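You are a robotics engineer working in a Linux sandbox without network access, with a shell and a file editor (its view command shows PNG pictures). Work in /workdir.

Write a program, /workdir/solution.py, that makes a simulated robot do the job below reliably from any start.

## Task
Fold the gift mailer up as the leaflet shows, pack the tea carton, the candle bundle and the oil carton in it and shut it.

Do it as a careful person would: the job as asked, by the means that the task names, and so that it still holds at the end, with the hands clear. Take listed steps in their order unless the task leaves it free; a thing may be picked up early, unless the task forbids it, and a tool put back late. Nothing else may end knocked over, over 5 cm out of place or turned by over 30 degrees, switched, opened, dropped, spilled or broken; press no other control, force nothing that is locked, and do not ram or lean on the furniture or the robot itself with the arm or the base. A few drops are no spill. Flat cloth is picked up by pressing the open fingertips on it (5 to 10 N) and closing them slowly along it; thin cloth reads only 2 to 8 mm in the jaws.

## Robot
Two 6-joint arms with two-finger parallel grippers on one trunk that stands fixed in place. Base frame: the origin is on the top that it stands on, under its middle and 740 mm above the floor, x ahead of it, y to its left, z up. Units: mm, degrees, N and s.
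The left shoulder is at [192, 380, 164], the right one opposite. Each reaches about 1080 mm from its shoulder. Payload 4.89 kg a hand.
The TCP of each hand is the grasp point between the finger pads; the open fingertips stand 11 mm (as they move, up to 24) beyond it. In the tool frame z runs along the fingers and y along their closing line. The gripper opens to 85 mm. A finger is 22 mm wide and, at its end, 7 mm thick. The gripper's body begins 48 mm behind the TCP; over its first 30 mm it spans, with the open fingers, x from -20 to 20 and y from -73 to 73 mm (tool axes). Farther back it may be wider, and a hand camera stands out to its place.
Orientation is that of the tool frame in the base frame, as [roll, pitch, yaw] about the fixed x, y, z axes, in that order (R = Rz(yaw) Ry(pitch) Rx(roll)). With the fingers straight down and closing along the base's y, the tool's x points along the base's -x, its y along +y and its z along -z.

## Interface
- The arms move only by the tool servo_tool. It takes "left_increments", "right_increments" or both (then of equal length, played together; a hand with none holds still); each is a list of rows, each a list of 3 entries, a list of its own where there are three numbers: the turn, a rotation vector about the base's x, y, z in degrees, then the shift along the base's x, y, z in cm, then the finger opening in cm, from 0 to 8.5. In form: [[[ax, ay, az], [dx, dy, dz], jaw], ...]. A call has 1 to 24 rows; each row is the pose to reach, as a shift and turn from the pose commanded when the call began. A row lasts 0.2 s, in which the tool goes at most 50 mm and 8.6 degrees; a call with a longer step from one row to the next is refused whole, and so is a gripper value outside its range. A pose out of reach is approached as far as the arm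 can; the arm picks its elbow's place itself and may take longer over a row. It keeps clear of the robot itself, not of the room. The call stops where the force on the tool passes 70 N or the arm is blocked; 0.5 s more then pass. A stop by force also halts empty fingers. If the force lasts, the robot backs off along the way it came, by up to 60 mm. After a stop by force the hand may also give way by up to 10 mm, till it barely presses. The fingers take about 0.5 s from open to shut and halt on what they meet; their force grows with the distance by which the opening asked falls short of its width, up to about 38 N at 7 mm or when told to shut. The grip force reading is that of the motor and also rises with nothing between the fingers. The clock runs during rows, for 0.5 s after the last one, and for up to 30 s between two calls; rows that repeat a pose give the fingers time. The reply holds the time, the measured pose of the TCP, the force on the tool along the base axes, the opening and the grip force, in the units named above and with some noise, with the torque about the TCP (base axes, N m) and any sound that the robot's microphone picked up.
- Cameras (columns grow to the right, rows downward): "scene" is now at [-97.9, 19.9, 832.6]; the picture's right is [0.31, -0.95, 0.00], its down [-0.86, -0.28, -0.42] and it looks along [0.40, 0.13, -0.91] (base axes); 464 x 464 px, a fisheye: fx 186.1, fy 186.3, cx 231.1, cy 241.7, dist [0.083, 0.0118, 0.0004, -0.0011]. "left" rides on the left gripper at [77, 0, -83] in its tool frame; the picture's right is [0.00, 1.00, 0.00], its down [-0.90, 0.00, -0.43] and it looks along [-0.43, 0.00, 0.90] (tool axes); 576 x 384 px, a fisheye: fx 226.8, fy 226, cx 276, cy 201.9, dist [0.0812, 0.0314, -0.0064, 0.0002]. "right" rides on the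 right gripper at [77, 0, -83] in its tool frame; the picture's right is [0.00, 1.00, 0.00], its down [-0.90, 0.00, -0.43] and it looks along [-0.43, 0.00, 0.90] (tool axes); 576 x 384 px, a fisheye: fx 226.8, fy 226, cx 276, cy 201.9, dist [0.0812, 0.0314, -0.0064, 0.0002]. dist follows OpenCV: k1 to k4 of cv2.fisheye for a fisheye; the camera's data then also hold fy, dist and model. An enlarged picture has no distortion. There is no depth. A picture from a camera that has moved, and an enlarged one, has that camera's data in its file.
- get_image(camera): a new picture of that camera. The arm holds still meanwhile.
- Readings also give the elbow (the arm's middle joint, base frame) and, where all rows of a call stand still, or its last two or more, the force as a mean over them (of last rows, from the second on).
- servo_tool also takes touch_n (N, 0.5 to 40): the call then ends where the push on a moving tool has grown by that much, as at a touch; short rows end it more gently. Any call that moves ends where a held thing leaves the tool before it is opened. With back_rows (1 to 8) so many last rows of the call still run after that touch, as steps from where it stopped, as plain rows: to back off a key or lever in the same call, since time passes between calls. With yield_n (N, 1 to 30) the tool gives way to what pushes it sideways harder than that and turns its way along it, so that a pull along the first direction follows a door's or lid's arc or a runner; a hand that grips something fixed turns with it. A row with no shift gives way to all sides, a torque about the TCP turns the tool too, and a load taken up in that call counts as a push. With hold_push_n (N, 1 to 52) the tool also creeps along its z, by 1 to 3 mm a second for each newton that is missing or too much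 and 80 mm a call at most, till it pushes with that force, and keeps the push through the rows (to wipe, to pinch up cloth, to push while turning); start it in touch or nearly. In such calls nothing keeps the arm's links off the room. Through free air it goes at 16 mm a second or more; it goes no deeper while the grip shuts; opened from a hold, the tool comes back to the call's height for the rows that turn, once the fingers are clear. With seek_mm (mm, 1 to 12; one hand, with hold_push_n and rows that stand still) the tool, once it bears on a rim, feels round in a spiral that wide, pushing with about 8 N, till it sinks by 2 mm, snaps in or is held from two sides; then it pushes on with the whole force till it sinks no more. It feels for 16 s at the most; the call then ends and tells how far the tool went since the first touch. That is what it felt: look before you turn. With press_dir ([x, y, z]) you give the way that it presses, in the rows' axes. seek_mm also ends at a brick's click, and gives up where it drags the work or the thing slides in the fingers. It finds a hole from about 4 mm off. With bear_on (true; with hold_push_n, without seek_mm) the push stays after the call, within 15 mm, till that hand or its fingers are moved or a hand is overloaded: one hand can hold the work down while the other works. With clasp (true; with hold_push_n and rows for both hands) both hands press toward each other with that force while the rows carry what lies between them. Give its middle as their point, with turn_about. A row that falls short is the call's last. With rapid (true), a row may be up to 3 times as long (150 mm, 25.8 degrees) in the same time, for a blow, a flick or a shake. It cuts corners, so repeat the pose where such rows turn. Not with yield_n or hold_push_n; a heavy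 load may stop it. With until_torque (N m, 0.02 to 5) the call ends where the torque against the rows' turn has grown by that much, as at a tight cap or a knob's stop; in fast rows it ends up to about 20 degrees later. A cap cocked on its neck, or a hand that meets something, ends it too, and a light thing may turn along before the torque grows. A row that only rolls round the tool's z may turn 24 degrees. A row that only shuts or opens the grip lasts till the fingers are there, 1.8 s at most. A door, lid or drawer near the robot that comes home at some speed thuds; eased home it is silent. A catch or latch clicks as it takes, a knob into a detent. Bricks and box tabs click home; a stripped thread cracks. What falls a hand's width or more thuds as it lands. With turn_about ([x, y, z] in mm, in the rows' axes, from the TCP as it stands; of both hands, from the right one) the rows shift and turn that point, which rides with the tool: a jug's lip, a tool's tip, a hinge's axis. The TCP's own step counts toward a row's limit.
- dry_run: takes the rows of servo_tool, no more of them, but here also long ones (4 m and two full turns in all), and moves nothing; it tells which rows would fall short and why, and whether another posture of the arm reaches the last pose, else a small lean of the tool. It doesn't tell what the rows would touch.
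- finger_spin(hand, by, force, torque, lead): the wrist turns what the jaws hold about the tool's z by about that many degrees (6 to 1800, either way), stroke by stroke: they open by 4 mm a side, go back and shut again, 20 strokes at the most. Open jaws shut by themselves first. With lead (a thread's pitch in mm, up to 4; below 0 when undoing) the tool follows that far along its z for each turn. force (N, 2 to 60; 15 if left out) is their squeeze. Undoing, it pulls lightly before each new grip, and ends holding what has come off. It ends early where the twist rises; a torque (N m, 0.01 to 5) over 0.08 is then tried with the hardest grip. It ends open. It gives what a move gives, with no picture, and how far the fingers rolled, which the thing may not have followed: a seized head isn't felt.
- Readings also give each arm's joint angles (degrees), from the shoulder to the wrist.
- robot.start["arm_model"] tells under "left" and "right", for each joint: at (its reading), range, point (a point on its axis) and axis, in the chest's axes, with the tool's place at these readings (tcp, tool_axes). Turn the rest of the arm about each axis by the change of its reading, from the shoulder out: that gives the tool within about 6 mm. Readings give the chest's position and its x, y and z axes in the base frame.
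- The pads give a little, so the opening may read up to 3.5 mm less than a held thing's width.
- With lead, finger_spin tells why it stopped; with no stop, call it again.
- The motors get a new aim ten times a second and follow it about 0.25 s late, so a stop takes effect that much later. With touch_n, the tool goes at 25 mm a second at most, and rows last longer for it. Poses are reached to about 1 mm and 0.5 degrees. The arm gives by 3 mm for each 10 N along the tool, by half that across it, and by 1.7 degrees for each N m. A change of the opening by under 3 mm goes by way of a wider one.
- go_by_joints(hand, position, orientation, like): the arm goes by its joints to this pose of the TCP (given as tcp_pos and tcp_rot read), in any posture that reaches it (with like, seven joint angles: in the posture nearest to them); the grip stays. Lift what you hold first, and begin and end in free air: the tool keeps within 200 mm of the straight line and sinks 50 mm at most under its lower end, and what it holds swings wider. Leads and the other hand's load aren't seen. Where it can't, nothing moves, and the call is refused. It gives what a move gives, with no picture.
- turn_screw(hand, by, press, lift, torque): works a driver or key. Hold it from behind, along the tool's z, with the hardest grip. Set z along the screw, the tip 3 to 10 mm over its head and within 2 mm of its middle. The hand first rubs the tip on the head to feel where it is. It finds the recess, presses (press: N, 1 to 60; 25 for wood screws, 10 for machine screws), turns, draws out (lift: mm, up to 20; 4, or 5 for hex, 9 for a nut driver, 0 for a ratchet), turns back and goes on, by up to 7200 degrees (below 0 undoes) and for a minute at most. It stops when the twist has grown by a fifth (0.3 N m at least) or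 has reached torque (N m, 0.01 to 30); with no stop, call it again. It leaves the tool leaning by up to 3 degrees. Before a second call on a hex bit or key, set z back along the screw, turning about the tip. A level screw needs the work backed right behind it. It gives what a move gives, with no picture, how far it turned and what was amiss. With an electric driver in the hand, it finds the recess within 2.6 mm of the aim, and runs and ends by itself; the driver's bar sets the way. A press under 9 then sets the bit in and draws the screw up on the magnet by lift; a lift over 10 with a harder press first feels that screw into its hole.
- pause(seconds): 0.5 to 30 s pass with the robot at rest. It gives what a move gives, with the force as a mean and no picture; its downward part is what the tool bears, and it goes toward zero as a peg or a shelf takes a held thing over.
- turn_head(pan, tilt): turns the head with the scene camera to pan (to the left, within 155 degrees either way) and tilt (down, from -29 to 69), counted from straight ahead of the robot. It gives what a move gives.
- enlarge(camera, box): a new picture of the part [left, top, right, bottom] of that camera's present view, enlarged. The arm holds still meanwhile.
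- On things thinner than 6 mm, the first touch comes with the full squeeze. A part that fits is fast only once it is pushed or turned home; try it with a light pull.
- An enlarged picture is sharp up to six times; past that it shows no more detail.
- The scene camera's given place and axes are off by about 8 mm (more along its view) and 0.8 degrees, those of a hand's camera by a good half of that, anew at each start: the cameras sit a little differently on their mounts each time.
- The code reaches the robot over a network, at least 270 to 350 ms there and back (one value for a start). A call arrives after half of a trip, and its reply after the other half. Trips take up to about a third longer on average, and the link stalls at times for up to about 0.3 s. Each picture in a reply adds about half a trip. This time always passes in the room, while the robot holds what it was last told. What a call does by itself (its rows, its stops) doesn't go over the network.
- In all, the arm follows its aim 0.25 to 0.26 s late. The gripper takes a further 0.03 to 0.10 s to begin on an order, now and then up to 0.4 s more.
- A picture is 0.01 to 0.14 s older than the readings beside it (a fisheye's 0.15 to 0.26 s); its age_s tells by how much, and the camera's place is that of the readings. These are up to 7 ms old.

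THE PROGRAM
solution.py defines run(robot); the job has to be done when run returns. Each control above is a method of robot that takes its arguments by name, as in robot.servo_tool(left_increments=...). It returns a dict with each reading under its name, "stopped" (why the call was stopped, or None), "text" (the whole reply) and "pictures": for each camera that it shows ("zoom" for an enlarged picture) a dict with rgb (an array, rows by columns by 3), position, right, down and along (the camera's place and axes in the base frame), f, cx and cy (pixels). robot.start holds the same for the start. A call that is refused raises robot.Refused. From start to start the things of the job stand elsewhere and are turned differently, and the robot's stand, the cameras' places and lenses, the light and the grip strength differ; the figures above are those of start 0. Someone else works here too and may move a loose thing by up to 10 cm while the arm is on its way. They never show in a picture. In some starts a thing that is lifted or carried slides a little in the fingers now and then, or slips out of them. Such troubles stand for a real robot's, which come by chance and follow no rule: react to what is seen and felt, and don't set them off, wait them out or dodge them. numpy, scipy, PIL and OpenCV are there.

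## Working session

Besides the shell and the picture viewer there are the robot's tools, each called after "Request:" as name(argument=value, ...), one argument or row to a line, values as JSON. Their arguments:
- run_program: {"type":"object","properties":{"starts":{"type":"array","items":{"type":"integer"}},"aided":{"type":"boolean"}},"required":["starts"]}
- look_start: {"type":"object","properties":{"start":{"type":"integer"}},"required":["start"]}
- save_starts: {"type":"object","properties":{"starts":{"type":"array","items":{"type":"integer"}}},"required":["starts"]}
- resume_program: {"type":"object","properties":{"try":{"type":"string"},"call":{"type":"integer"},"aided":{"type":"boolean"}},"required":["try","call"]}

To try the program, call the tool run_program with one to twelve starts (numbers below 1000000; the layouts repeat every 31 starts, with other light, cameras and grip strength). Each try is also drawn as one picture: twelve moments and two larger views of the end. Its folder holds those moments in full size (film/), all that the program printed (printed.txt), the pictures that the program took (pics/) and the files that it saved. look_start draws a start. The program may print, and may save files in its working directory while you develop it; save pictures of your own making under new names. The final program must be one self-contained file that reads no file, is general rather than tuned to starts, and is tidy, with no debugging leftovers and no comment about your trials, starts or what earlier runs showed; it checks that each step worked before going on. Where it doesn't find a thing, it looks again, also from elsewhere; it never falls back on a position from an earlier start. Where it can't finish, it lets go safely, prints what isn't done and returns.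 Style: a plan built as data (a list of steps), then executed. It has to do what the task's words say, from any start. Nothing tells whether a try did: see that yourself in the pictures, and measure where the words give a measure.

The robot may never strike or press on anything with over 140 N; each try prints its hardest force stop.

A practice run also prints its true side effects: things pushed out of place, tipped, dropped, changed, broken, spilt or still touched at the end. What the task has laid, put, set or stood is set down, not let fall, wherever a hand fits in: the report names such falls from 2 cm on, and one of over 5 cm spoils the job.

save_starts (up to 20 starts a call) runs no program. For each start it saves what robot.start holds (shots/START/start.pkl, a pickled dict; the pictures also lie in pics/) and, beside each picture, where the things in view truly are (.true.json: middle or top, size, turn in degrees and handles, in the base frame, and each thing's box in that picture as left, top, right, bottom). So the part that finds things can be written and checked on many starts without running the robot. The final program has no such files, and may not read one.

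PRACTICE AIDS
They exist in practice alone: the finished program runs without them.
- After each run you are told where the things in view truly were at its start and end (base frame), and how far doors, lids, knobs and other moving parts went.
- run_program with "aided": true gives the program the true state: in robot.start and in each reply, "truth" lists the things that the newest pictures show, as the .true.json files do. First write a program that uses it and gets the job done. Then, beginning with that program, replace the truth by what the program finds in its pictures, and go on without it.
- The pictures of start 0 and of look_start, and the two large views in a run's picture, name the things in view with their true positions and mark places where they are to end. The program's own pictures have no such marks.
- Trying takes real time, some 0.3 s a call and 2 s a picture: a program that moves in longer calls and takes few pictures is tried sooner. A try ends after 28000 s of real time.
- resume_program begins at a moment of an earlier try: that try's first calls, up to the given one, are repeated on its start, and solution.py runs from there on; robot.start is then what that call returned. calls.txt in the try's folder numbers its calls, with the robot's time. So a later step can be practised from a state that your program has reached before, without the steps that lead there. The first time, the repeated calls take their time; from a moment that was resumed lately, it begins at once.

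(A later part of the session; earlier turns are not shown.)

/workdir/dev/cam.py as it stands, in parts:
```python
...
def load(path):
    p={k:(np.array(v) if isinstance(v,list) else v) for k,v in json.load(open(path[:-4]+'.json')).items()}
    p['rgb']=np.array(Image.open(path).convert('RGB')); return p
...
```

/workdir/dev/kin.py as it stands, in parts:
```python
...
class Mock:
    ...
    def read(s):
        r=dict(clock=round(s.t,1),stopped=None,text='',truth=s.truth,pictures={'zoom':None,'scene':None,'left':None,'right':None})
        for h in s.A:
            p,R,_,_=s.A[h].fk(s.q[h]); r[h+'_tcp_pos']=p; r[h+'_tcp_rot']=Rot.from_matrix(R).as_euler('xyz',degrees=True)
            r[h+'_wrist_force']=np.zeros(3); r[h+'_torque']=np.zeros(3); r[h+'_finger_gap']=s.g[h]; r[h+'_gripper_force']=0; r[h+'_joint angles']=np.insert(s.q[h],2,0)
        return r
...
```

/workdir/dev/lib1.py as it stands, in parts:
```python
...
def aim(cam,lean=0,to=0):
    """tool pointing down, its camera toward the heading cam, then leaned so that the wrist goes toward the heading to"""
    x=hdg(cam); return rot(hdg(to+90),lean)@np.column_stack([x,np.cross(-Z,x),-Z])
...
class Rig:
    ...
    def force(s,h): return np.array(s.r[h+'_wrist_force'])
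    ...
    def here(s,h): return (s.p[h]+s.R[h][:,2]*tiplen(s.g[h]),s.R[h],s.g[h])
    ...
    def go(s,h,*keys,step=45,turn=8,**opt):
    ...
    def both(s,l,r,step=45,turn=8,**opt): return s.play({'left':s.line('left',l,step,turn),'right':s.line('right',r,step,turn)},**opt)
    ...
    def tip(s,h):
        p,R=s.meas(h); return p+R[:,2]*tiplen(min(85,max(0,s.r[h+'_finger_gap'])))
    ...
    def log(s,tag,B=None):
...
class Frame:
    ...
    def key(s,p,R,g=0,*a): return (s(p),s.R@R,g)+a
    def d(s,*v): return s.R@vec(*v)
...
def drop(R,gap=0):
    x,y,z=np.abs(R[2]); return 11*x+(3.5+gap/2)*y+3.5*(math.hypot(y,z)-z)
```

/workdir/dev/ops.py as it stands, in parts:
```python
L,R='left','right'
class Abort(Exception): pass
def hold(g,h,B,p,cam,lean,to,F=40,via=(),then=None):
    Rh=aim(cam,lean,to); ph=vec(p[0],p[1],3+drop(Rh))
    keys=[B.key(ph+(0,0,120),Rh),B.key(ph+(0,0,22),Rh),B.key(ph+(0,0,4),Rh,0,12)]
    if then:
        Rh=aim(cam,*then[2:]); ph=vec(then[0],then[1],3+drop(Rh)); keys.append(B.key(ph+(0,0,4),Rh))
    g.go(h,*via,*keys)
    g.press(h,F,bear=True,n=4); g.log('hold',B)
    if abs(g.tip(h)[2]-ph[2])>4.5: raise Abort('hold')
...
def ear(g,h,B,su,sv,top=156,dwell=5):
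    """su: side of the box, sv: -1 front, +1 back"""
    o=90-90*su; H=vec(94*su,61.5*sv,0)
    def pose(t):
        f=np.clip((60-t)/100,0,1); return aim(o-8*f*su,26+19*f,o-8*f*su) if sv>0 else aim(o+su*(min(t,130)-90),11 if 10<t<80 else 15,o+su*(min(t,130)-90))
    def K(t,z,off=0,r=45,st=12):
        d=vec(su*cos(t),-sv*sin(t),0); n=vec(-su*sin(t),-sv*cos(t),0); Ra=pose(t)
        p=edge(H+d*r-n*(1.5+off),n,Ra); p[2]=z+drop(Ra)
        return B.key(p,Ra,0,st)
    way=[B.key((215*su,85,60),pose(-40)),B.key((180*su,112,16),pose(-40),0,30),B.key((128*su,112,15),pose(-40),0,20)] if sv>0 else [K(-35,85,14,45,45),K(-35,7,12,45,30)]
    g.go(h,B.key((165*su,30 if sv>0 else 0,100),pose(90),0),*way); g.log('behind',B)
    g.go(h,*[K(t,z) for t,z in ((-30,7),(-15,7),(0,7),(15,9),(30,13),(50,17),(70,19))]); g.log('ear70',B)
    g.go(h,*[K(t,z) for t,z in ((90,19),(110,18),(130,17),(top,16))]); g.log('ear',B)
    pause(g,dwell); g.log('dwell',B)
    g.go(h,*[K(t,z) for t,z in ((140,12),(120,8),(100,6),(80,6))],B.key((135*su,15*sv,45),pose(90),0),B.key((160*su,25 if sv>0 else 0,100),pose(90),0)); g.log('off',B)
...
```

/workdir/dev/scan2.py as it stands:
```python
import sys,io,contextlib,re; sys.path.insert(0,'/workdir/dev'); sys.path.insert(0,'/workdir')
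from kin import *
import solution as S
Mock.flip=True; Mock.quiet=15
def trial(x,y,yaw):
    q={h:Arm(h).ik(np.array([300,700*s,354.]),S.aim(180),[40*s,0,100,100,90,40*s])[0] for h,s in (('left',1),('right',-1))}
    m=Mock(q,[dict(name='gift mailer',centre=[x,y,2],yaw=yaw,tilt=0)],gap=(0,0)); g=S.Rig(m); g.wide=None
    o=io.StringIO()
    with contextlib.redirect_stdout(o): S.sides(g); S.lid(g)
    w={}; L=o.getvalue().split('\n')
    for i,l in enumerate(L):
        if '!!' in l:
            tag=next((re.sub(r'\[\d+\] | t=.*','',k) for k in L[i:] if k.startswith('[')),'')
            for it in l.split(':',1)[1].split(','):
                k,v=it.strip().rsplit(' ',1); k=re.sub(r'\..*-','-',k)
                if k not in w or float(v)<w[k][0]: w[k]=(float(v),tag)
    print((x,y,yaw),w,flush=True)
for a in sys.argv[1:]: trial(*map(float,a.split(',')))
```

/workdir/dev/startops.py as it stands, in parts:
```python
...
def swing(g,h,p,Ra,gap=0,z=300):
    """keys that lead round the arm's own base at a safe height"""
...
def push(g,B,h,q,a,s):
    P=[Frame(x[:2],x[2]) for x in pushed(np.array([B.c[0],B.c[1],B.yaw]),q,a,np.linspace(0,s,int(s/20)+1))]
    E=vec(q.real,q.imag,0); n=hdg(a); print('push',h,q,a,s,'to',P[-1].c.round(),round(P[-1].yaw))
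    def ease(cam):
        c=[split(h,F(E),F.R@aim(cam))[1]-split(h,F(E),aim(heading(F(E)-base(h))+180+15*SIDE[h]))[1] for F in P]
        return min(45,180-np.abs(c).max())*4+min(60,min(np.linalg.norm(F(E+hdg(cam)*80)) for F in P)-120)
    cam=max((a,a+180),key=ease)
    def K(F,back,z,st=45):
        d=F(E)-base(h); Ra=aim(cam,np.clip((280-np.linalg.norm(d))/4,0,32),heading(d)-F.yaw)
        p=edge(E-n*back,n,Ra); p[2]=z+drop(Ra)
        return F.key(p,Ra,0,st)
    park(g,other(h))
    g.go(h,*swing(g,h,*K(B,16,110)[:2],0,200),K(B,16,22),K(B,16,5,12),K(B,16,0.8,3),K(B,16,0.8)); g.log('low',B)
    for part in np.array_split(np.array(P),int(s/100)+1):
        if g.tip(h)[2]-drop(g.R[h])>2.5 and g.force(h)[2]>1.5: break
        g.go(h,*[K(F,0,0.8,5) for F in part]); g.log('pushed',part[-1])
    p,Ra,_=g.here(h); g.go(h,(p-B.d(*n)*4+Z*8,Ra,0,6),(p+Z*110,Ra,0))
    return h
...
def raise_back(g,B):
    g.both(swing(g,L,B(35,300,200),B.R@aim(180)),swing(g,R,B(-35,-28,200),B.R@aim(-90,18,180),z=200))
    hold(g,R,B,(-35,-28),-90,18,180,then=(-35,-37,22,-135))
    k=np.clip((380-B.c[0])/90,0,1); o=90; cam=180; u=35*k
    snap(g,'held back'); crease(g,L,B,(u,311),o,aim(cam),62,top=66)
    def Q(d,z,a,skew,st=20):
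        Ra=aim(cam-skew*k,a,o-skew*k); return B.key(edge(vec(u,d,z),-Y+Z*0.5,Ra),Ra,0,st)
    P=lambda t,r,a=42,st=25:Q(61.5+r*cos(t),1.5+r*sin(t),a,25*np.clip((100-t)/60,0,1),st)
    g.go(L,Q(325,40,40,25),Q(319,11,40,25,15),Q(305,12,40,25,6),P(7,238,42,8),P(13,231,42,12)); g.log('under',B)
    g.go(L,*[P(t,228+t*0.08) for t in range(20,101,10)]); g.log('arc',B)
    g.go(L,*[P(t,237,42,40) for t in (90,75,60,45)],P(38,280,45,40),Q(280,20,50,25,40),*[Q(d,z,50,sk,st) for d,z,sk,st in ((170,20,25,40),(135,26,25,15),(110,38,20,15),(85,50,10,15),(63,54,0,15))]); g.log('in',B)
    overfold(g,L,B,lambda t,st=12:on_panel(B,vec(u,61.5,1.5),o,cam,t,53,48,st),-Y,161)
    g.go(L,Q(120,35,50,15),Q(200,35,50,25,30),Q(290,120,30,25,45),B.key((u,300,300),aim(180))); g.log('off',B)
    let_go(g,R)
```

Request:
run_program(
  starts=[22,29,6,4],
  aided=true,
)

```text
start 22: the program ran to its end; ended at 24 s after 11 calls; force stops 1, the hardest at 70 N; side effects: none; picture: runs/059_start22/film.png
truly, at the start (base frame, mm): gift mailer middle [36.0, -175.0, 2.0], turned -80.0 degrees; tea carton middle [418.0, -441.0, 18.0], turned -87.0 degrees; gift mailer inside top [40.0, -174.0, 3.0], turned -80.0 degrees; candle bundle middle [258.0, -443.0, 18.0], turned -92.0 degrees; oil carton middle [338.0, -442.0, 20.0], turned -87.0 degrees; mailer leaflet middle [500.0, -85.0, 133.0], turned -88.0 degrees; gift mailer tuck flap middle [312.0, -129.0, 2.0], turned to -0.0 degrees (shut 90.0, open 0.0); gift mailer lid middle [223.0, -144.0, 2.0], turned to 0.0 degrees (shut 90.0, open 0.0); gift mailer left lid wing middle [205.0, -33.0, 2.0], turned to 0.0 degrees (shut 90.0, open 0.0); gift mailer right lid wing middle [242.0, -254.0, 2.0], turned to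 0.0 degrees (shut 90.0, open 0.0)
truly, at the end (base frame, mm): gift mailer middle [45.0, -160.0, 2.0], turned -71.0 degrees; tea carton middle [418.0, -441.0, 18.0], turned -87.0 degrees; gift mailer inside top [48.0, -159.0, 3.0], turned -71.0 degrees; candle bundle middle [258.0, -443.0, 18.0], turned -92.0 degrees; oil carton middle [338.0, -442.0, 20.0], turned -87.0 degrees; gift mailer right lid wing middle [261.0, -204.0, 2.0], turned to -0.0 degrees (shut 90.0, open 0.0); gift mailer right back ear middle [174.0, -245.0, 2.0], turned to 0.0 degrees (shut 90.0, open 0.0); gift mailer lid middle [224.0, -98.0, 2.0], turned to 0.0 degrees (shut 90.0, open 0.0); gift mailer back wall middle [135.0, -129.0, 2.0], turned to -0.0 degrees (shut 90.0, open 0.0); gift mailer right outer wall middle [88.0, -285.0, 2.0], turned to 0.0 degrees (shut 90.0, open 0.0); gift mailer right wall top middle [100.0, -321.0, 2.0], turned to -0.0 degrees (shut 90.0, open 0.0); gift mailer right inner wall middle [112.0, -355.0, 2.0], turned to -0.0 degrees (shut 90.0, open 0.0); gift mailer tuck flap middle [309.0, -68.0, 2.0], turned to -0.0 degrees (shut 90.0, open 0.0); order board middle [333.0, -442.0, 4.0], turned -89.0 degrees; gift mailer left lid wing middle [187.0, 8.0, 2.0], turned to 0.0 degrees (shut 90.0, open 0.0); gift mailer right front ear middle [-4.0, -307.0, 2.0], turned to 0.0 degrees (shut 90.0, open 0.0)
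truly, parts that move: gift mailer tuck flap turns from 90 (shut) to 0 (open) degrees: -0 at the start, -0 to -0 on the way, -0 at the end; gift mailer lid turns from 90 (shut) to 0 (open) degrees: 0 at the start, 0 to 0 on the way, 0 at the end; gift mailer left lid wing turns from 90 (shut) to 0 (open) degrees: 0 at the start, 0 to 0 on the way, 0 at the end; gift mailer right lid wing turns from 90 (shut) to 0 (open) degrees: 0 at the start, 0 to 0 on the way, -0 at the end; gift mailer right back ear turns from 90 (shut) to 0 (open) degrees: 0 at the start, 0 to 0 on the way, 0 at the end; gift mailer right wall top turns from 90 (shut) to 0 (open) degrees: 0 at the start, 0 to 0 on the way, -0 at the end; gift mailer right outer wall turns from 90 (shut) to 0 (open) degrees: 0 at the start, 0 to 0 on the way, 0 at the end; gift mailer back wall turns from 90 (shut) to 0 (open) degrees: -0 at the start, -0 to -0 on the way, -0 at the end
[  36. -175.  -80.] -135
plan 213 4 [162.   7.  48.]
push right (137+171j) 147 256.0 to [  62. -102.    0.] -34
[10] low t=19.6 L:-815.5,412.4,330.8 F(0.4,-0.2,-0.8) g0 R:159.7,157.6,3.0 F(0.6,-1.7,2.3) g0 | 36,-175,2 y-80 t0 
STOP stopped in row 18 (right hand): the force on the tool passed its limit at 70 N (the readings are from after the stop); the commanded pose is now the m
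[11] stop t=23.9 L:300.5,699.7,330.8 F(-1.0,0.4,0.8) g0 R:250.9,-245.8,0.6 F(-0.1,-1.3,0.5) g0 | 45,-160,2 y-71 t0 
ABORT force

start 29: the program ran to its end; ended at 422 s after 134 calls; force stops 1, the hardest at 70 N; side effects: gift is still touched; gift right back ear is still touched; picture: runs/059_start29/film.png
truly, at the start (base frame, mm): gift mailer middle [198.0, 299.0, 2.0], turned -175.0 degrees; tea carton middle [204.0, 659.0, 18.0], turned 75.0 degrees; gift mailer inside top [198.0, 295.0, 3.0], turned -175.0 degrees; candle bundle middle [357.0, 612.0, 18.0], turned 70.0 degrees; oil carton middle [280.0, 635.0, 20.0], turned 75.0 degrees; gift mailer left lid wing middle [327.0, 120.0, 2.0], turned to 0.0 degrees (shut 90.0, open 0.0); order board middle [285.0, 634.0, 4.0], turned 73.0 degrees; gift mailer tuck flap middle [224.0, 21.0, 2.0], turned to -0.0 degrees (shut 90.0, open 0.0); gift mailer left back ear middle [329.0, 217.0, 2.0], turned to 0.0 degrees (shut 90.0, open 0.0); gift mailer lid middle [215.0, 110.0, 2.0], turned to 0.0 degrees (shut 90.0, open 0.0); gift mailer back wall middle [207.0, 204.0, 2.0], turned to -0.0 degrees (shut 90.0, open 0.0); gift mailer left wall top middle [367.0, 315.0, 2.0], turned to 0.0 degrees (shut 90.0, open 0.0); gift mailer left outer wall middle [330.0, 311.0, 2.0], turned to 0.0 degrees (shut 90.0, open 0.0); gift mailer left inner wall middle [404.0, 318.0, 2.0], turned to 0.0 degrees (shut 90.0, open 0.0); gift mailer right lid wing middle [103.0, 100.0, 2.0], turned to 0.0 degrees (shut 90.0, open 0.0)
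truly, at the end (base frame, mm): gift mailer middle [301.0, 8.0, 2.0], turned -101.0 degrees; gift mailer inside top [305.0, 7.0, 3.0], turned -101.0 degrees; gift mailer right back ear middle [351.0, -123.0, 34.0], turned to -27.1 degrees (shut 90.0, open 0.0); gift mailer back wall middle [361.0, -3.0, 36.0], turned to 91.4 degrees (shut 90.0, open 0.0); gift mailer front wall middle [239.0, 20.0, 35.0], turned to 85.7 degrees (shut 90.0, open 0.0); gift mailer right lid wing middle [371.0, -120.0, 121.0], turned to 0.4 degrees (shut 90.0, open 0.0); gift mailer left outer wall middle [326.0, 138.0, 2.0], turned to 0.3 degrees (shut 90.0, open 0.0); gift mailer right wall top middle [270.0, -159.0, 2.0], turned to -0.1 degrees (shut 90.0, open 0.0); gift mailer right outer wall middle [277.0, -122.0, 2.0], turned to 0.1 degrees (shut 90.0, open 0.0); gift mailer left back ear middle [401.0, 107.0, 35.0], turned to -41.2 degrees (shut 90.0, open 0.0); gift mailer left front ear middle [256.0, 141.0, 34.0], turned to -12.5 degrees (shut 90.0, open 0.0); gift mailer right inner wall middle [263.0, -195.0, 2.0], turned to -0.0 degrees (shut 90.0, open 0.0); gift mailer lid middle [392.0, -9.0, 120.0], turned to -33.9 degrees (shut 90.0, open 0.0); gift mailer left wall top middle [333.0, 175.0, 2.0], turned to -0.1 degrees (shut 90.0, open 0.0); gift mailer left lid wing middle [413.0, 101.0, 120.0], turned to 0.0 degrees (shut 90.0, open 0.0); gift mailer left inner wall middle [340.0, 211.0, 2.0], turned to -0.1 degrees (shut 90.0, open 0.0)
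truly, parts that move: gift mailer left lid wing turns from 90 (shut) to 0 (open) degrees: 0 at the start, 0 to 0 on the way, 0 at the end; gift mailer tuck flap turns from 90 (shut) to 0 (open) degrees: -0 at the start, -0 to 36.4 on the way, 12.3 at the end; gift mailer left back ear turns from 90 (shut) to 0 (open) degrees: 0 at the start, -74.5 to 0 on the way, -41.2 at the end; gift mailer lid turns from 90 (shut) to 0 (open) degrees: 0 at the start, -63.5 to 13.6 on the way, -33.9 at the end; gift mailer back wall turns from 90 (shut) to 0 (open) degrees: -0 at the start, -0 to 160.1 on the way, 91.4 at the end; gift mailer left wall top turns from 90 (shut) to 0 (open) degrees: 0 at the start, -0.1 to 0 on the way, -0.1 at the end; gift mailer left outer wall turns from 90 (shut) to 0 (open) degrees: 0 at the start, 0 to 0.5 on the way, 0.3 at the end; gift mailer left inner wall turns from 90 (shut) to 0 (open) degrees: 0 at the start, -0.1 to 0 on the way, -0.1 at the end
279.8,56.3 F(-0.3,0.1,0.0) g0 R:-34.2,-35.2,5.4 F(-3.3,-4.8,41.6) g0 | 290,-15,2 y0 t0 FW=79 LFE=-12 RFE=-12 TF=15
[109] let go t=338.0 L:35.6,333.9,44.9 F(-0.2,0.1,0.1) g0 R:-34.2,-35.1,5.4 F(-2.4,-4.2,41.2) g0 | 290,-15,2 y0 t0 FW=79 LFE=-12 RFE=-12 TF=15
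[110] under t=342.4 L:28.4,298.0,49.9 F(-1.9,3.3,1.0) g0 R:-34.1,-35.0,5.4 F(-3.0,-5.4,40.7) g0 | 290,-15,2 y0 t0 BW=1 FW=79 LFE=-12 L=6 RFE=-12 TF=36
[111] arc t=347.1 L:35.9,26.0,229.7 F(-0.9,-0.2,0.7) g0 R:-34.0,-35.0,5.4 F(-2.1,-4.3,40.7) g0 | 290,-15,2 y0 t0 BW=85 FW=79 LFE=-12 L=14 RFE=-12 TF=24
[113] in t=354.0 L:34.4,68.8,49.2 F(-0.3,2.6,-0.5) g0 R:-34.0,-34.9,5.4 F(-2.6,-3.6,40.2) g0 | 290,-15,2 y0 t0 BW=87 FW=78 LFE=-12 L=4 TF=17
[114] over short 4.5 t=359.2 L:35.8,10.0,29.1 F(-2.3,14.6,19.3) g0 R:-33.7,-36.2,5.5 F(-1.9,-6.3,40.7) g0 | 291,-16,2 y-1 t0 BW=152 FW=78 LBE=-46 LFE=-12 L=-53 RBE=-46
[115] over short -2.1 t=360.9 L:35.8,7.2,23.1 F(1.6,9.8,15.5) g0 R:-33.7,-36.2,5.5 F(-3.3,-7.6,41.4) g0 | 291,-16,2 y-1 t0 BW=160 FW=78 LBE=-72 LFE=-12 L=-63 RBE=-72 RFE=-12
[116] dwell t=366.8 L:35.8,7.0,22.8 F(1.8,9.5,15.9) g0 R:-33.7,-36.2,5.5 F(-3.0,-6.7,42.1) g0 | 291,-16,2 y-1 t0 BW=160 FW=78 LBE=-74 LFE=-12 L=-64 RBE=-74 RFE=-12
[118] off t=373.3 L:35.3,299.7,299.1 F(0.4,0.3,-0.4) g0 R:-33.6,-36.0,5.4 F(-2.8,-6.6,42.1) g0 | 291,-16,2 y-1 t0 BW=89 FW=78 LBE=-41 LFE=-12 L=-32 RFE=-12
[123] pinched t=387.9 L:-2.2,715.4,329.0 F(-0.4,-0.1,0.0) g0 R:0.1,-63.2,36.8 F(0.4,-0.5,-0.6) g3 | 291,-18,2 y-1 t0 BW=85 FW=90 LBE=-41 LFE=-12 L=-33 RBE=-41 RFE=-12
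[124] carried t=392.3 L:-699.4,-13.7,329.0 F(-0.1,-0.3,0.0) g0 R:-1.0,-62.8,37.5 F(0.3,-1.3,1.5) g3 | 313,2,2 y-90 t0 BW=84 FW=90 LBE=-41 LFE=-12 L=-33 RBE=-41 RFE=-12
[125] released t=395.0 L:-699.3,-13.7,329.0 F(-0.0,-0.6,-0.3) g0 R:-1.1,-62.3,160.9 F(-0.5,0.2,0.8) g45 | 314,2,2 y-90 t0 BW=84 FW=87 LBE=-41 LFE=-12 L=-33 RFE=-12 TF=12
[130] hold t=410.5 L:-30.5,-0.3,5.5 F(-3.4,-7.5,36.7) g0 R:703.3,-15.1,329.7 F(-0.2,0.1,0.1) g0 | 314,1,2 y-90 t0 BW=84 FW=87 LBE=-41 LFE=-12 L=-33 RFE=-12
[133] behind t=419.6 L:-31.4,0.0,5.5 F(-2.2,-6.9,39.6) g0 R:131.2,117.7,17.8 F(9.1,10.4,5.7) g0 | 314,1,2 y-90 t0 BW=90 FW=87 LBE=-41 LFE=-12 RBE=-51
STOP stopped in row 8 (left hand): the force on the tool passed its limit at 70 N (the readings are from after the stop); the commanded pose is now the mea
[134] stop t=422.0 L:313.1,35.2,6.8 F(-1.0,0.7,-1.3) g0 R:373.6,-146.2,16.6 F(0.5,-0.2,0.4) g0 | 302,8,2 y-101 t0 BW=92 FW=86 LBE=-41 LFE=-12 L=-34 RBE=-27
ABORT force

start 6: the program ran to its end; ended at 247 s after 84 calls; force stops 0; side effects: none; picture: runs/059_start6/film.png
truly, at the start (base frame, mm): gift mailer middle [107.0, -189.0, 2.0], turned -85.0 degrees; tea carton middle [326.0, -626.0, 18.0], turned -166.0 degrees; gift mailer inside top [111.0, -189.0, 3.0], turned -85.0 degrees; candle bundle middle [292.0, -470.0, 18.0], turned -171.0 degrees; oil carton middle [309.0, -548.0, 20.0], turned -166.0 degrees; mailer leaflet middle [562.0, -203.0, 133.0], turned -87.0 degrees; order board middle [308.0, -543.0, 4.0], turned -168.0 degrees; gift mailer tuck flap middle [386.0, -163.0, 2.0], turned to -0.0 degrees (shut 90.0, open 0.0); gift mailer left lid wing middle [286.0, -59.0, 2.0], turned to 0.0 degrees (shut 90.0, open 0.0); gift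 mailer lid middle [296.0, -171.0, 2.0], turned to -0.0 degrees (shut 90.0, open 0.0); gift mailer right lid wing middle [307.0, -283.0, 2.0], turned to 0.0 degrees (shut 90.0, open 0.0); gift mailer right back ear middle [213.0, -302.0, 2.0], turned to 0.0 degrees (shut 90.0, open 0.0); gift mailer right inner wall middle [127.0, -395.0, 2.0], turned to 0.0 degrees (shut 90.0, open 0.0); gift mailer right wall top middle [123.0, -358.0, 2.0], turned to 0.0 degrees (shut 90.0, open 0.0); gift mailer left back ear middle [190.0, -58.0, 2.0], turned to 0.0 degrees (shut 90.0, open 0.0); gift mailer back wall middle [203.0, -180.0, 2.0], turned to -0.0 degrees (shut 90.0, open 0.0)
truly, at the end (base frame, mm): gift mailer middle [383.0, 320.0, 2.0], turned 0.0 degrees; tea carton middle [326.0, -626.0, 18.0], turned -166.0 degrees; gift mailer inside top [383.0, 324.0, 3.0], turned 0.0 degrees; candle bundle middle [292.0, -470.0, 18.0], turned -171.0 degrees; oil carton middle [309.0, -548.0, 20.0], turned -166.0 degrees; gift mailer front wall middle [384.0, 256.0, 35.0], turned to 87.0 degrees (shut 90.0, open 0.0); gift mailer left front ear middle [262.0, 249.0, 34.0], turned to -13.8 degrees (shut 90.0, open 0.0); gift mailer left outer wall middle [251.0, 319.0, 2.0], turned to 0.1 degrees (shut 90.0, open 0.0); gift mailer left wall top middle [214.0, 319.0, 2.0], turned to 0.0 degrees (shut 90.0, open 0.0); gift mailer back wall middle [383.0, 415.0, 2.0], turned to 0.0 degrees (shut 90.0, open 0.0); gift mailer left back ear middle [261.0, 413.0, 2.0], turned to 0.2 degrees (shut 90.0, open 0.0); gift mailer left inner wall middle [177.0, 319.0, 2.0], turned to 0.0 degrees (shut 90.0, open 0.0); gift mailer right front ear middle [505.0, 250.0, 34.0], turned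 to -13.8 degrees (shut 90.0, open 0.0); gift mailer right outer wall middle [516.0, 320.0, 2.0], turned to 0.2 degrees (shut 90.0, open 0.0); gift mailer right back ear middle [506.0, 414.0, 2.0], turned to 0.2 degrees (shut 90.0, open 0.0); gift mailer right wall top middle [553.0, 320.0, 2.0], turned to -0.0 degrees (shut 90.0, open 0.0)
truly, parts that move: gift mailer tuck flap turns from 90 (shut) to 0 (open) degrees: -0 at the start, -0 to -0 on the way, -0 at the end; gift mailer left lid wing turns from 90 (shut) to 0 (open) degrees: 0 at the start, 0 to 0.1 on the way, 0.1 at the end; gift mailer lid turns from 90 (shut) to 0 (open) degrees: -0 at the start, -0 to -0 on the way, 0 at the end; gift mailer right lid wing turns from 90 (shut) to 0 (open) degrees: 0 at the start, 0 to 0.2 on the way, 0.2 at the end; gift mailer right back ear turns from 90 (shut) to 0 (open) degrees: 0 at the start, 0 to 0.2 on the way, 0.2 at the end; gift mailer right inner wall turns from 90 (shut) to 0 (open) degrees: 0 at the start, 0 to 0 on the way, -0 at the end; gift mailer right wall top turns from 90 (shut) to 0 (open) degrees: 0 at the start, 0 to 0 on the way, -0 at the end; gift mailer left back ear turns from 90 (shut) to 0 (open) degrees: 0 at the start, 0 to 0.2 on the way, 0.2 at the end
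2,2 y-15 t0 
[37] pushed t=122.2 L:69.1,-139.1,0.5 F(-0.5,-0.4,-0.1) g0 R:163.6,-848.8,330.3 F(-0.4,-0.4,0.1) g0 | 188,161,2 y-4 t0 
[38] pushed t=127.0 L:70.7,-139.7,1.2 F(0.4,-0.4,0.2) g0 R:-6.7,-924.6,330.3 F(0.0,1.1,0.3) g0 | 194,220,2 y6 t0 
[194. 220.   6.] 16
[56] hold t=170.6 L:44.9,25.5,6.7 F(-8.8,-0.5,38.0) g0 R:8.9,-925.8,330.0 F(0.4,0.3,-0.2) g0 | 194,220,2 y6 t0 
[61] table t=182.5 L:45.2,25.4,6.7 F(-8.4,-0.4,41.3) g0 R:-29.5,-143.3,-0.1 F(-1.5,-0.5,2.7) g0 | 194,220,2 y6 t0 
[62] edge t=184.3 L:45.3,25.5,6.7 F(-8.0,-1.3,41.6) g0 R:-29.7,-134.9,0.2 F(-1.3,-8.8,6.1) g0 | 194,220,2 y6 t0 
[63] lifted t=189.1 L:45.7,26.1,7.0 F(-6.6,2.1,39.5) g0 R:-29.6,-110.8,49.5 F(-1.0,0.1,-0.2) g0 | 194,221,2 y6 t0 FW=16
[64] let go t=190.7 L:45.8,26.0,7.0 F(-7.2,0.8,40.6) g0 R:-29.0,-167.5,44.7 F(0.4,0.7,0.0) g0 | 194,221,2 y6 t0 FW=16
[65] under t=194.2 L:45.9,26.1,7.0 F(-6.7,1.4,41.3) g0 R:-30.6,-122.8,18.0 F(-0.8,-6.7,2.3) g0 | 194,221,2 y6 t0 FW=30
[66] up t=196.3 L:46.0,26.1,7.0 F(-7.1,1.9,41.0) g0 R:-29.8,-67.3,47.7 F(1.0,-3.2,-1.0) g0 | 194,221,2 y6 t0 FW=90
[67] over short 2.0 t=200.0 L:46.1,26.2,7.0 F(-5.3,2.3,40.8) g0 R:-30.5,-26.7,28.4 F(-1.1,-7.9,9.2) g0 | 194,221,2 y5 t0 FW=144 LFE=-20 RFE=-20
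[68] over short -0.5 t=201.6 L:46.2,26.2,7.0 F(-5.8,1.1,40.1) g0 R:-30.6,-25.2,26.3 F(-1.7,-9.1,10.2) g0 | 194,221,2 y5 t0 FW=147 LFE=-28 RFE=-28
[69] dwell t=207.4 L:46.3,26.2,7.0 F(-5.2,2.1,39.7) g0 R:-30.6,-24.8,26.1 F(-0.7,-8.0,10.2) g0 | 195,221,2 y5 t0 FW=148 LFE=-30 RFE=-30
[71] off t=211.1 L:46.3,26.2,7.0 F(-5.7,3.2,40.9) g0 R:-39.4,-91.8,157.7 F(-0.5,-0.1,0.0) g0 | 195,221,2 y5 t0 FW=87 LFE=-14 RFE=-14
[77] pinched t=230.7 L:71.4,-63.1,35.6 F(-0.4,0.6,-0.4) g3 R:24.6,-925.7,330.7 F(0.4,-0.1,0.1) g0 | 195,220,2 y5 t0 FW=90 LFE=-14 RFE=-14
[78] carried t=233.7 L:70.0,-61.5,35.5 F(-0.3,-0.4,0.3) g3 R:-85.8,-1019.1,330.8 F(-0.4,0.1,-1.1) g0 | 384,319,2 y0 t0 FW=90 LFE=-14 RFE=-14
[79] released t=236.1 L:69.5,-62.2,159.8 F(0.1,-0.4,0.4) g45 R:-85.7,-1019.0,330.7 F(0.0,0.4,0.1) g0 | 383,320,2 y0 t0 FW=87 LFE=-14 RFE=-14
SHORT right hand out of reach, approached as far as the arm can row 6 (row 6: the arm would meet the other arm; short by 3.0 mm and 0.0 degrees)
SHORT right hand out of reach, approached as far as the arm can row 1 (row 1: the arm would meet the robot's body; short by 0.0 mm and 0.0 degrees)
[84] hold t=247.1 L:36.1,298.3,201.5 F(-0.6,-0.3,-0.1) g0 R:-35.7,-29.1,17.6 F(-0.7,0.2,-0.9) g0 | 383,320,2 y0 t0 FW=87 LFE=-14 RFE=-14
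ABORT hold

start 4: the program ran to its end; ended at 267 s after 96 calls; force stops 1, the hardest at 70 N; side effects: gift is still touched; gift right back ear is still touched; picture: runs/059_start4/film.png
truly, at the start (base frame, mm): gift mailer middle [305.0, 256.0, 2.0], turned 99.0 degrees; tea carton middle [322.0, 678.0, 18.0], turned -87.0 degrees; gift mailer inside top [301.0, 255.0, 3.0], turned 99.0 degrees; candle bundle middle [162.0, 676.0, 18.0], turned -92.0 degrees; oil carton middle [242.0, 677.0, 20.0], turned -87.0 degrees; gift mailer right front ear middle [379.0, 391.0, 2.0], turned to -0.0 degrees (shut 90.0, open 0.0); gift mailer right inner wall middle [273.0, 460.0, 2.0], turned to 0.0 degrees (shut 90.0, open 0.0); gift mailer right wall top middle [278.0, 423.0, 2.0], turned to 0.0 degrees (shut 90.0, open 0.0); gift mailer right outer wall middle [284.0, 387.0, 2.0], turned to 0.0 degrees (shut 90.0, open 0.0); order board middle [237.0, 677.0, 4.0], turned -89.0 degrees; gift mailer front wall middle [399.0, 270.0, 2.0], turned to 0.0 degrees (shut 90.0, open 0.0)
truly, at the end (base frame, mm): gift mailer middle [306.0, 78.0, 2.0], turned -113.0 degrees; gift mailer inside top [310.0, 76.0, 3.0], turned -113.0 degrees; gift mailer back wall middle [363.0, 53.0, 36.0], turned to 88.6 degrees (shut 90.0, open 0.0); gift mailer right back ear middle [323.0, -61.0, 34.0], turned to -16.5 degrees (shut 90.0, open 0.0); gift mailer front wall middle [246.0, 103.0, 35.0], turned to 84.1 degrees (shut 90.0, open 0.0); gift mailer right lid wing middle [349.0, -63.0, 121.0], turned to 2.7 degrees (shut 90.0, open 0.0); gift mailer right wall top middle [239.0, -78.0, 2.0], turned to 0.0 degrees (shut 90.0, open 0.0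); gift mailer right outer wall middle [254.0, -44.0, 2.0], turned to 0.2 degrees (shut 90.0, open 0.0); gift mailer right inner wall middle [225.0, -112.0, 2.0], turned to 0.0 degrees (shut 90.0, open 0.0); gift mailer lid middle [394.0, 40.0, 120.0], turned to -31.1 degrees (shut 90.0, open 0.0); gift mailer right front ear middle [193.0, -6.0, 33.0], turned to -11.9 degrees (shut 90.0, open 0.0); gift mailer left back ear middle [425.0, 153.0, 34.0], turned to -40.5 degrees (shut 90.0, open 0.0); gift mailer left outer wall middle [358.0, 200.0, 2.0], turned to 0.1 degrees (shut 90.0, open 0.0); gift mailer left front ear middle [289.0, 218.0, 33.0], turned to -12.0 degrees (shut 90.0, open 0.0); gift mailer left lid wing middle [438.0, 144.0, 121.0], turned to 0.1 degrees (shut 90.0, open 0.0); gift mailer left wall top middle [373.0, 234.0, 2.0], turned to -0.1 degrees (shut 90.0, open 0.0)
truly, parts that move: gift mailer right front ear turns from 90 (shut) to 0 (open) degrees: -0 at the start, -27.7 to -0 on the way, -11.9 at the end; gift mailer right inner wall turns from 90 (shut) to 0 (open) degrees: 0 at the start, 0 to 0 on the way, 0 at the end; gift mailer right wall top turns from 90 (shut) to 0 (open) degrees: 0 at the start, 0 to 0 on the way, 0 at the end; gift mailer right outer wall turns from 90 (shut) to 0 (open) degrees: 0 at the start, -0.1 to 0.4 on the way, 0.2 at the end; gift mailer front wall turns from 90 (shut) to 0 (open) degrees: 0 at the start, 0 to 146.5 on the way, 84.1 at the end; gift mailer left inner wall turns from 90 (shut) to 0 (open) degrees: 0 at the start, 0 to 0 on the way, -0 at the end; gift mailer left front ear turns from 90 (shut) to 0 (open) degrees: -0 at the start, -27.7 to -0 on the way, -12 at the end; gift mailer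 left wall top turns from 90 (shut) to 0 (open) degrees: 0 at the start, -0.1 to 0 on the way, -0.1 at the end
2 y0 t0 FW=78 LFE=-12 RFE=-12 TF=15
[71] under t=186.1 L:26.9,297.5,49.3 F(-1.9,5.2,0.1) g0 R:-34.2,-36.6,5.6 F(-4.3,-5.4,39.9) g0 | 290,-16,2 y0 t0 BW=1 FW=78 LFE=-12 L=6 RFE=-12 TF=36
[72] arc t=190.5 L:33.7,25.6,229.8 F(-0.8,1.0,-0.2) g0 R:-34.2,-36.5,5.5 F(-4.2,-3.8,39.1) g0 | 291,-16,2 y0 t0 BW=84 FW=78 LFE=-12 L=15 RFE=-12 TF=23
[74] in t=197.3 L:33.9,68.4,49.3 F(-0.3,3.0,-0.5) g0 R:-34.0,-36.4,5.5 F(-4.1,-4.6,39.0) g0 | 291,-16,2 y0 t0 BW=86 FW=78 LFE=-12 L=5 RFE=-12 TF=17
[75] over short 4.6 t=202.5 L:35.2,9.3,29.6 F(-2.7,12.7,18.7) g0 R:-33.9,-36.9,5.5 F(-4.4,-7.1,38.8) g0 | 291,-16,2 y-1 t0 BW=152 FW=78 LBE=-46 LFE=-12 L=-53 RBE=-46 RFE=-12
[76] over short -1.7 t=204.1 L:35.2,6.4,23.8 F(-1.3,10.5,14.0) g0 R:-33.9,-36.9,5.5 F(-4.4,-6.8,38.9) g0 | 291,-16,2 y-1 t0 BW=160 FW=78 LBE=-72 LFE=-12 L=-63 RBE=-72 RFE=-12
[77] dwell t=209.9 L:35.3,6.2,23.5 F(2.2,8.8,14.5) g0 R:-33.8,-37.0,5.5 F(-4.0,-6.1,39.0) g0 | 292,-16,2 y-1 t0 BW=160 FW=78 LBE=-74 LFE=-12 L=-63 RBE=-74 RFE=-12
[79] off t=216.4 L:35.7,299.7,301.1 F(-0.3,0.2,0.3) g0 R:-33.6,-36.7,5.5 F(-2.4,-5.8,39.7) g0 | 292,-16,2 y-1 t0 BW=89 FW=78 LBE=-41 LFE=-12 L=-32 RBE=-41 RFE=-12 TF=12
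[84] pinched t=230.7 L:-4.7,715.6,329.4 F(0.1,0.0,0.2) g0 R:0.2,-61.5,36.3 F(-0.4,-0.3,0.0) g3 | 292,-16,2 y-1 t0 BW=85 FW=90 LBE=-41 LFE=-12 L=-32 RBE=-41 RFE=-12
[85] carried t=235.1 L:-699.5,-16.3,329.4 F(0.4,-0.5,0.4) g0 R:0.0,-62.4,36.3 F(-0.8,0.2,0.9) g3 | 314,0,2 y-90 t0 BW=83 FW=90 LBE=-41 LFE=-12 L=-32 RBE=-41 RFE=-12
[86] released t=237.7 L:-699.5,-16.3,329.4 F(-0.9,0.6,-0.3) g0 R:0.2,-62.6,160.2 F(0.3,-0.0,-0.4) g45 | 314,0,2 y-90 t0 BW=83 FW=86 LBE=-41 LFE=-12 L=-32 RBE=-41 RFE=-12 TF=12
[91] hold t=252.9 L:-30.7,1.4,5.5 F(-4.0,-6.1,39.4) g0 R:700.6,-13.1,329.7 F(0.2,-0.0,0.9) g0 | 315,0,2 y-90 t0 BW=83 FW=86 LBE=-41 LFE=-12 L=-32 RBE=-41 RFE=-12
[94] behind t=261.7 L:-31.6,0.6,5.5 F(-3.2,-5.6,38.8) g0 R:132.2,117.1,18.2 F(11.9,13.8,7.1) g0 | 315,-1,2 y-90 t0 BW=89 FW=86 LBE=-41 LFE=-12 L=-32 RBE=-51
[95] ear70 t=264.9 L:-38.4,1.6,6.8 F(-28.1,-8.8,40.5) g0 R:130.5,28.7,23.4 F(42.1,3.2,-3.2) g0 | 296,36,2 y-108 t1 BW=96 FW=85 LBE=-41 LFE=-12 LOW=1 L=-42 RBE=-29 RLWG=-2
STOP stopped in row 6 (left hand): the force on the tool passed its limit at 70 N (the readings are from after the stop); the commanded pose is now the mea
[96] stop t=266.8 L:318.0,36.2,8.1 F(-0.2,-0.3,1.9) g0 R:327.0,-99.6,21.1 F(1.0,0.0,-0.1) g0 | 306,78,2 y-113 t0 BW=89 FW=84 LBE=-40 LFE=-12 L=-31 RBE=-16 RFE=-12 RLWG=3
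ABORT force
```

```bash
cd /workdir && ls runs/059_start6/film; python3 - <<'E'
import pickle,numpy as np,json,glob
st=pickle.load(open('shots/0/start.pkl','rb')); print(st['arm_model']['right']['range'])
f=sorted(glob.glob('runs/059_start6/snap_*.json'))[-1]; print(json.load(open(f))['read'])
E
grep -h "low\|pushed" runs/059_start{29,6,4}/printed.txt | sed 's/ |.*//; s/t=[0-9.]* //' | awk '{ if ($3 ~ /,3[23][0-9]\./) print $2,$6,$7; else print $2,$3,$4}' | tr '\n' ';'
```

```text
00_0s.png
01_17s.png
02_33s.png
03_53s.png
04_76s.png
05_95s.png
06_109s.png
07_135s.png
08_162s.png
09_191s.png
10_213s.png
11_247s.png
[[-170.0, 170.0], [-95.0, 112.0], [0.0, 0.0], [2.0, 164.0], [-66.0, 273.0], [-170.0, 170.0], [-175.0, 175.0]]
{'left_tcp_pos': [454.4, 257.8, 181.5], 'left_tcp_rot': [-180.0, 0.2, 179.5], 'left_joint angles': [4.0, -7.1, 0.0, 121.6, 114.6, 90.0, 3.5], 'right_tcp_pos': [299.4, -699.1, 354.6], 'right_tcp_rot': [179.7, -0.2, -179.7], 'right_joint angles': [-70.7, -20.2, 0.0, 105.1, 84.6, 90.1, -71.0], "left joints allow a turn about the tool's z of": [170.0, -170.0]}
low L:-160.7,157.8,0.1 F(-0.8,0.6,0.0);pushed L:-146.7,164.7,2.0 F(-0.5,-0.8,0.3);pushed L:-146.5,164.2,-0.1 F(-0.9,0.4,-0.6);pushed L:-145.9,165.0,0.3 F(-0.1,0.4,-0.3);low L:-203.5,83.0,0.3 F(-0.4,-0.5,-0.6);pushed L:-204.6,66.5,0.2 F(1.1,0.1,0.4);low L:159.3,157.7,2.4 F(1.1,1.2,-0.2);pushed L:146.7,165.5,0.2 F(0.0,-1.3,-0.1);low L:-206.1,-82.5,2.7 F(-0.7,-0.1,-0.1);pushed L:-204.7,-66.9,-0.2 F(-0.3,0.4,-0.4);low L:178.1,93.6,1.8 F(-0.9,0.4,-1.0);pushed L:162.3,94.3,1.9 F(0.2,0.5,-0.4);pushed L:163.1,93.0,2.0 F(0.3,0.2,0.6);pushed L:163.5,91.4,0.6 F(0.3,0.9,-0.1);low L:-173.1,199.3,1.7 F(0.3,-0.9,-0.1);pushed L:-157.0,200.0,0.1 F(0.8,-0.2,-0.1);pushed L:-156.8,198.9,1.6 F(0.0,0.3,-0.6);pushed L:-157.3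,200.4,1.5 F(0.2,-0.4,-0.2);low L:179.5,-98.9,4.4 F(-0.7,0.4,0.4);pushed L:162.3,-91.9,1.0 F(0.9,0.2,1.0);pushed L:162.6,-92.1,0.4 F(-0.2,0.5,0.6);pushed L:162.9,-91.9,0.8 F(0.0,0.0,0.2);pushed L:163.5,-91.7,0.9 F(0.1,-0.7,0.0);low R:178.9,97.6,4.6 F(-0.5,0.4,0.1);pushed R:161.8,92.6,3.3 F(0.9,-0.5,-0.4);pushed R:163.5,91.9,1.3 F(0.5,-0.1,0.5);pushed R:163.0,91.7,0.6 F(0.4,-0.5,0.2);low R:197.9,-83.2,4.0 F(0.1,-0.3,0.6);pushed R:205.2,-65.8,4.0 F(-0.1,-0.3,-0.2);pushed R:203.9,-67.6,0.7 F(1.0,-0.1,-0.2);pushed R:206.9,-66.9,0.8 F(0.1,-0.8,0.0);low L:76.2,-128.7,200.6 F(-0.8,-0.4,0.3);pushed L:70.1,-140.3,3.0 F(-2.0,-2.0,5.7);low L:69.8,-156.7,0.5 F(-0.0,0.1,-0.5);pushed L:70.9,-138.0,1.4 F(-0.1,0.6,-0.8);pushed L:69.1,-139.1,0.5 F(-0.5,-0.4,-0.1);pushed L:70.7,-139.7,1.2 F(0.4,-0.4,0.2);low L:-206.1,-81.8,1.1 F(-0.0,1.0,0.1);pushed L:-204.3,-67.9,1.2 F(-0.4,0.1,0.2);pushed L:-205.7,-67.2,0.7 F(-0.1,-0.3,0.5);low L:212.4,81.4,3.4 F(0.2,-0.5,0.2);pushed L:205.1,67.9,1.2 F(1.2,-0.4,-0.8);pushed L:204.7,68.1,0.5 F(0.1,0.1,-0.5);
```

View /workdir/runs/059_start6/film.png

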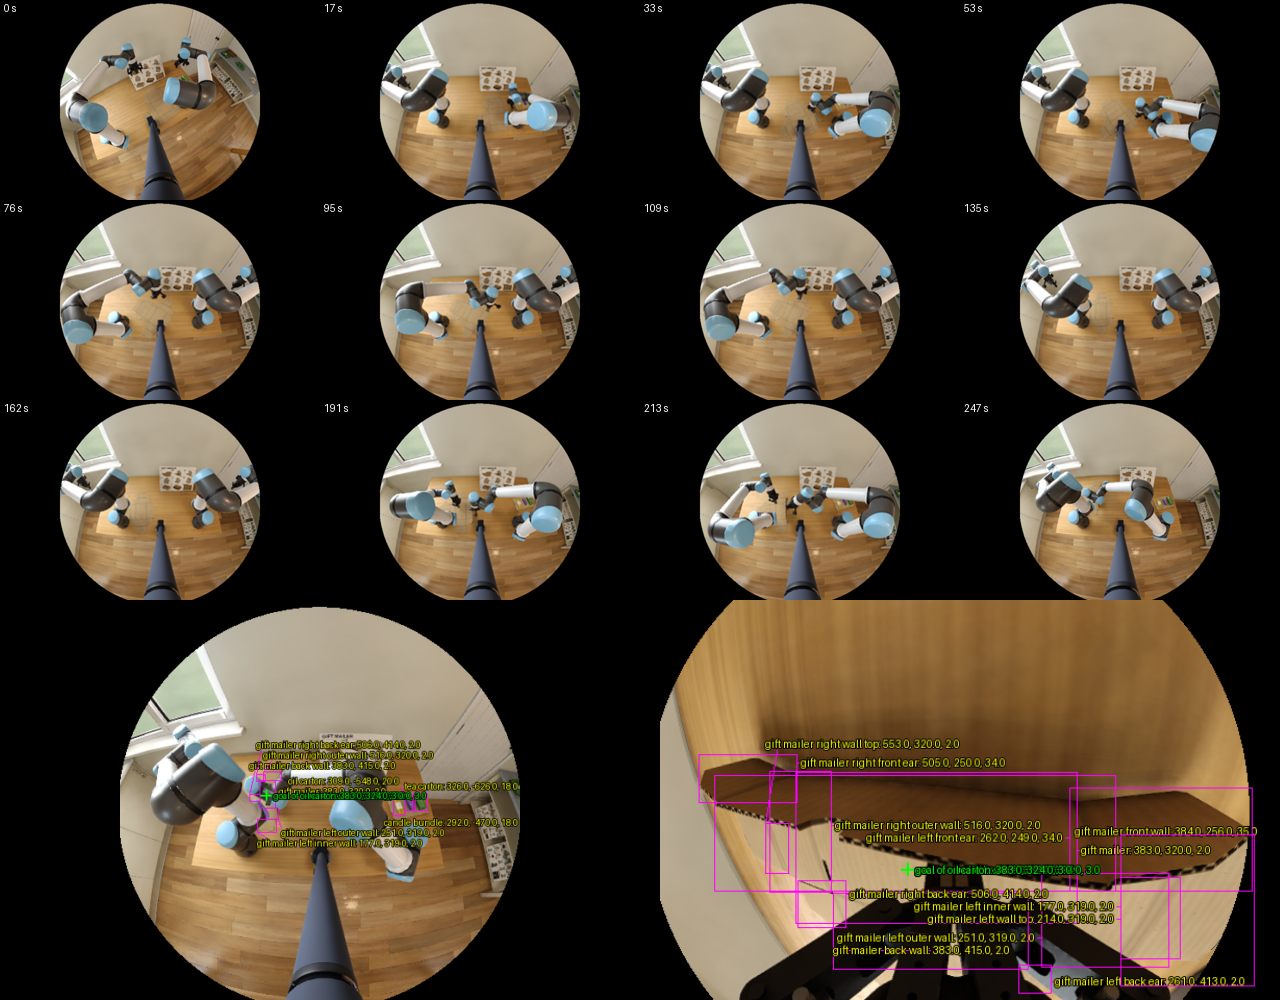

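```bash
cd /workdir && grep -B4 -A2 "76.2,-128.7" runs/059_start6/printed.txt | cut -c1-220; python3 - <<'E'
s=open('dev/startops.py').read()
a=s.index("    g.go(h,*swing(g,h,*K(B,16,110)"); b=s.index("    p,Ra,_=g.here(h); g.go(h,(p-B.d(*n)*4")
s=s[:a]+'''    g.go(h,*swing(g,h,*K(B,16,110)[:2],0,200),K(B,16,22),K(B,16,6,12))
    if np.linalg.norm(g.tip(h)-K(B,16,6)[0])>5: raise Abort('no way')
    g.go(h,K(B,14,1.3,3)); g.log('low',B)
    for part in np.array_split(np.array(P),int(s/70)+1):
        if g.tip(h)[2]-drop(g.R[h])>2.5 and g.force(h)[2]>1.5: break
        why=g.go(h,*[K(F,0,1.3,5) for F in part],touch_n=6); g.log('pushed',part[-1])
        if why: break
'''+s[b:]
s=s.replace("""    g.both(swing(g,L,B(35,300,200),B.R@aim(180)),swing(g,R,B(-35,-28,200),B.R@aim(-90,18,180),z=200))
    hold(g,R,B,(-35,-28),-90,18,180,then=(-35,-37,22,-135))""","""    g.go(L,*swing(g,L,B(35,300,200),B.R@aim(180),z=200))
    hold(g,R,B,(-20,-28),-90,0,-90,then=(-20,-37,16,-90),via=swing(g,R,B(-20,-28,160),B.R@aim(-90),z=200))""")
open('dev/startops.py','w').write(s)
s=open('dev/ops.py').read()
s=s.replace("return aim(o-8*f*su,26+19*f,o-8*f*su) if sv>0","return aim(o+25*f*su,26+8*f,o+25*f*su) if sv>0")
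s=s.replace("way=[B.key((215*su,85,60),pose(-40)),B.key((180*su,112,16),pose(-40),0,30),B.key((128*su,112,15),pose(-40),0,20)] if sv>0","way=[K(0,70,0,100,45),K(-36,12,0,88,30),K(-42,8,9,68,20),K(-42,7,8,48)] if sv>0")
open('dev/ops.py','w').write(s)
E
./mk.sh dev/lib1.py dev/ops.py dev/startops.py dev/lidops.py dev/e4.py; python3 dev/scan2.py 262,0,-90 ; N=30 ./mm.sh 6 4
```

```text
[127.  27. -30.] -83
plan 62 1 [208. 229.   6.]
push left (70-128j) 90 288.0 to [208. 229.   0.] 6
SHORT left hand out of reach, approached as far as the arm can row 6 (row 6: the arm would meet the other arm; short by 26.0 mm and 1.0 degrees)
[26] low t=78.4 L:76.2,-128.7,200.6 F(-0.8,-0.4,0.3) g0 R:511.9,-544.0,330.3 F(-0.2,-0.5,-0.7) g0 | 127,27,2 y-30 t0 
[29] pushed t=93.1 L:70.1,-140.3,3.0 F(-2.0,-2.0,5.7) g0 R:389.0,-688.0,330.3 F(-0.8,0.1,-0.1) g0 | 152,57,2 y-22 t0 
[152.  58. -22.] -82
(262.0, 0.0, -90.0) {'right-leaflet': (-13.0, 'behind'), 'left-leaflet': (5.0, 'behind'), 'left elbow': (1.0, 'table'), 'right elbow': (1.0, 'table')}
== 6 [ 107. -189. -85.] -150 right (152+92j) 180 224 [ 64. 1. -69.] -146 right (205-56j) 90 256 [157. 25. -27.] -71 left (70-128j) 90 256 [225. 206. 6.] 32  !! 86: right.cam-leaflet -18, right.palm-leaflet -13, right.fin-leaflet 12  !! 87: right.cam-leaflet 2, right.palm-leaflet 5  !! 100: left.palm-leaflet 1  !! 101: left.palm-leaflet 10  !! 132: left elbow 1  !! 161: right elbow 1  !! 191: right.palm-leaflet 10  
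== 4 [305. 256. 99.] -132 left (-205-56j) 90 192 [237. 230. 67.] -72 left (205+56j) 270 160 [264. 172. 38.] 47  
```

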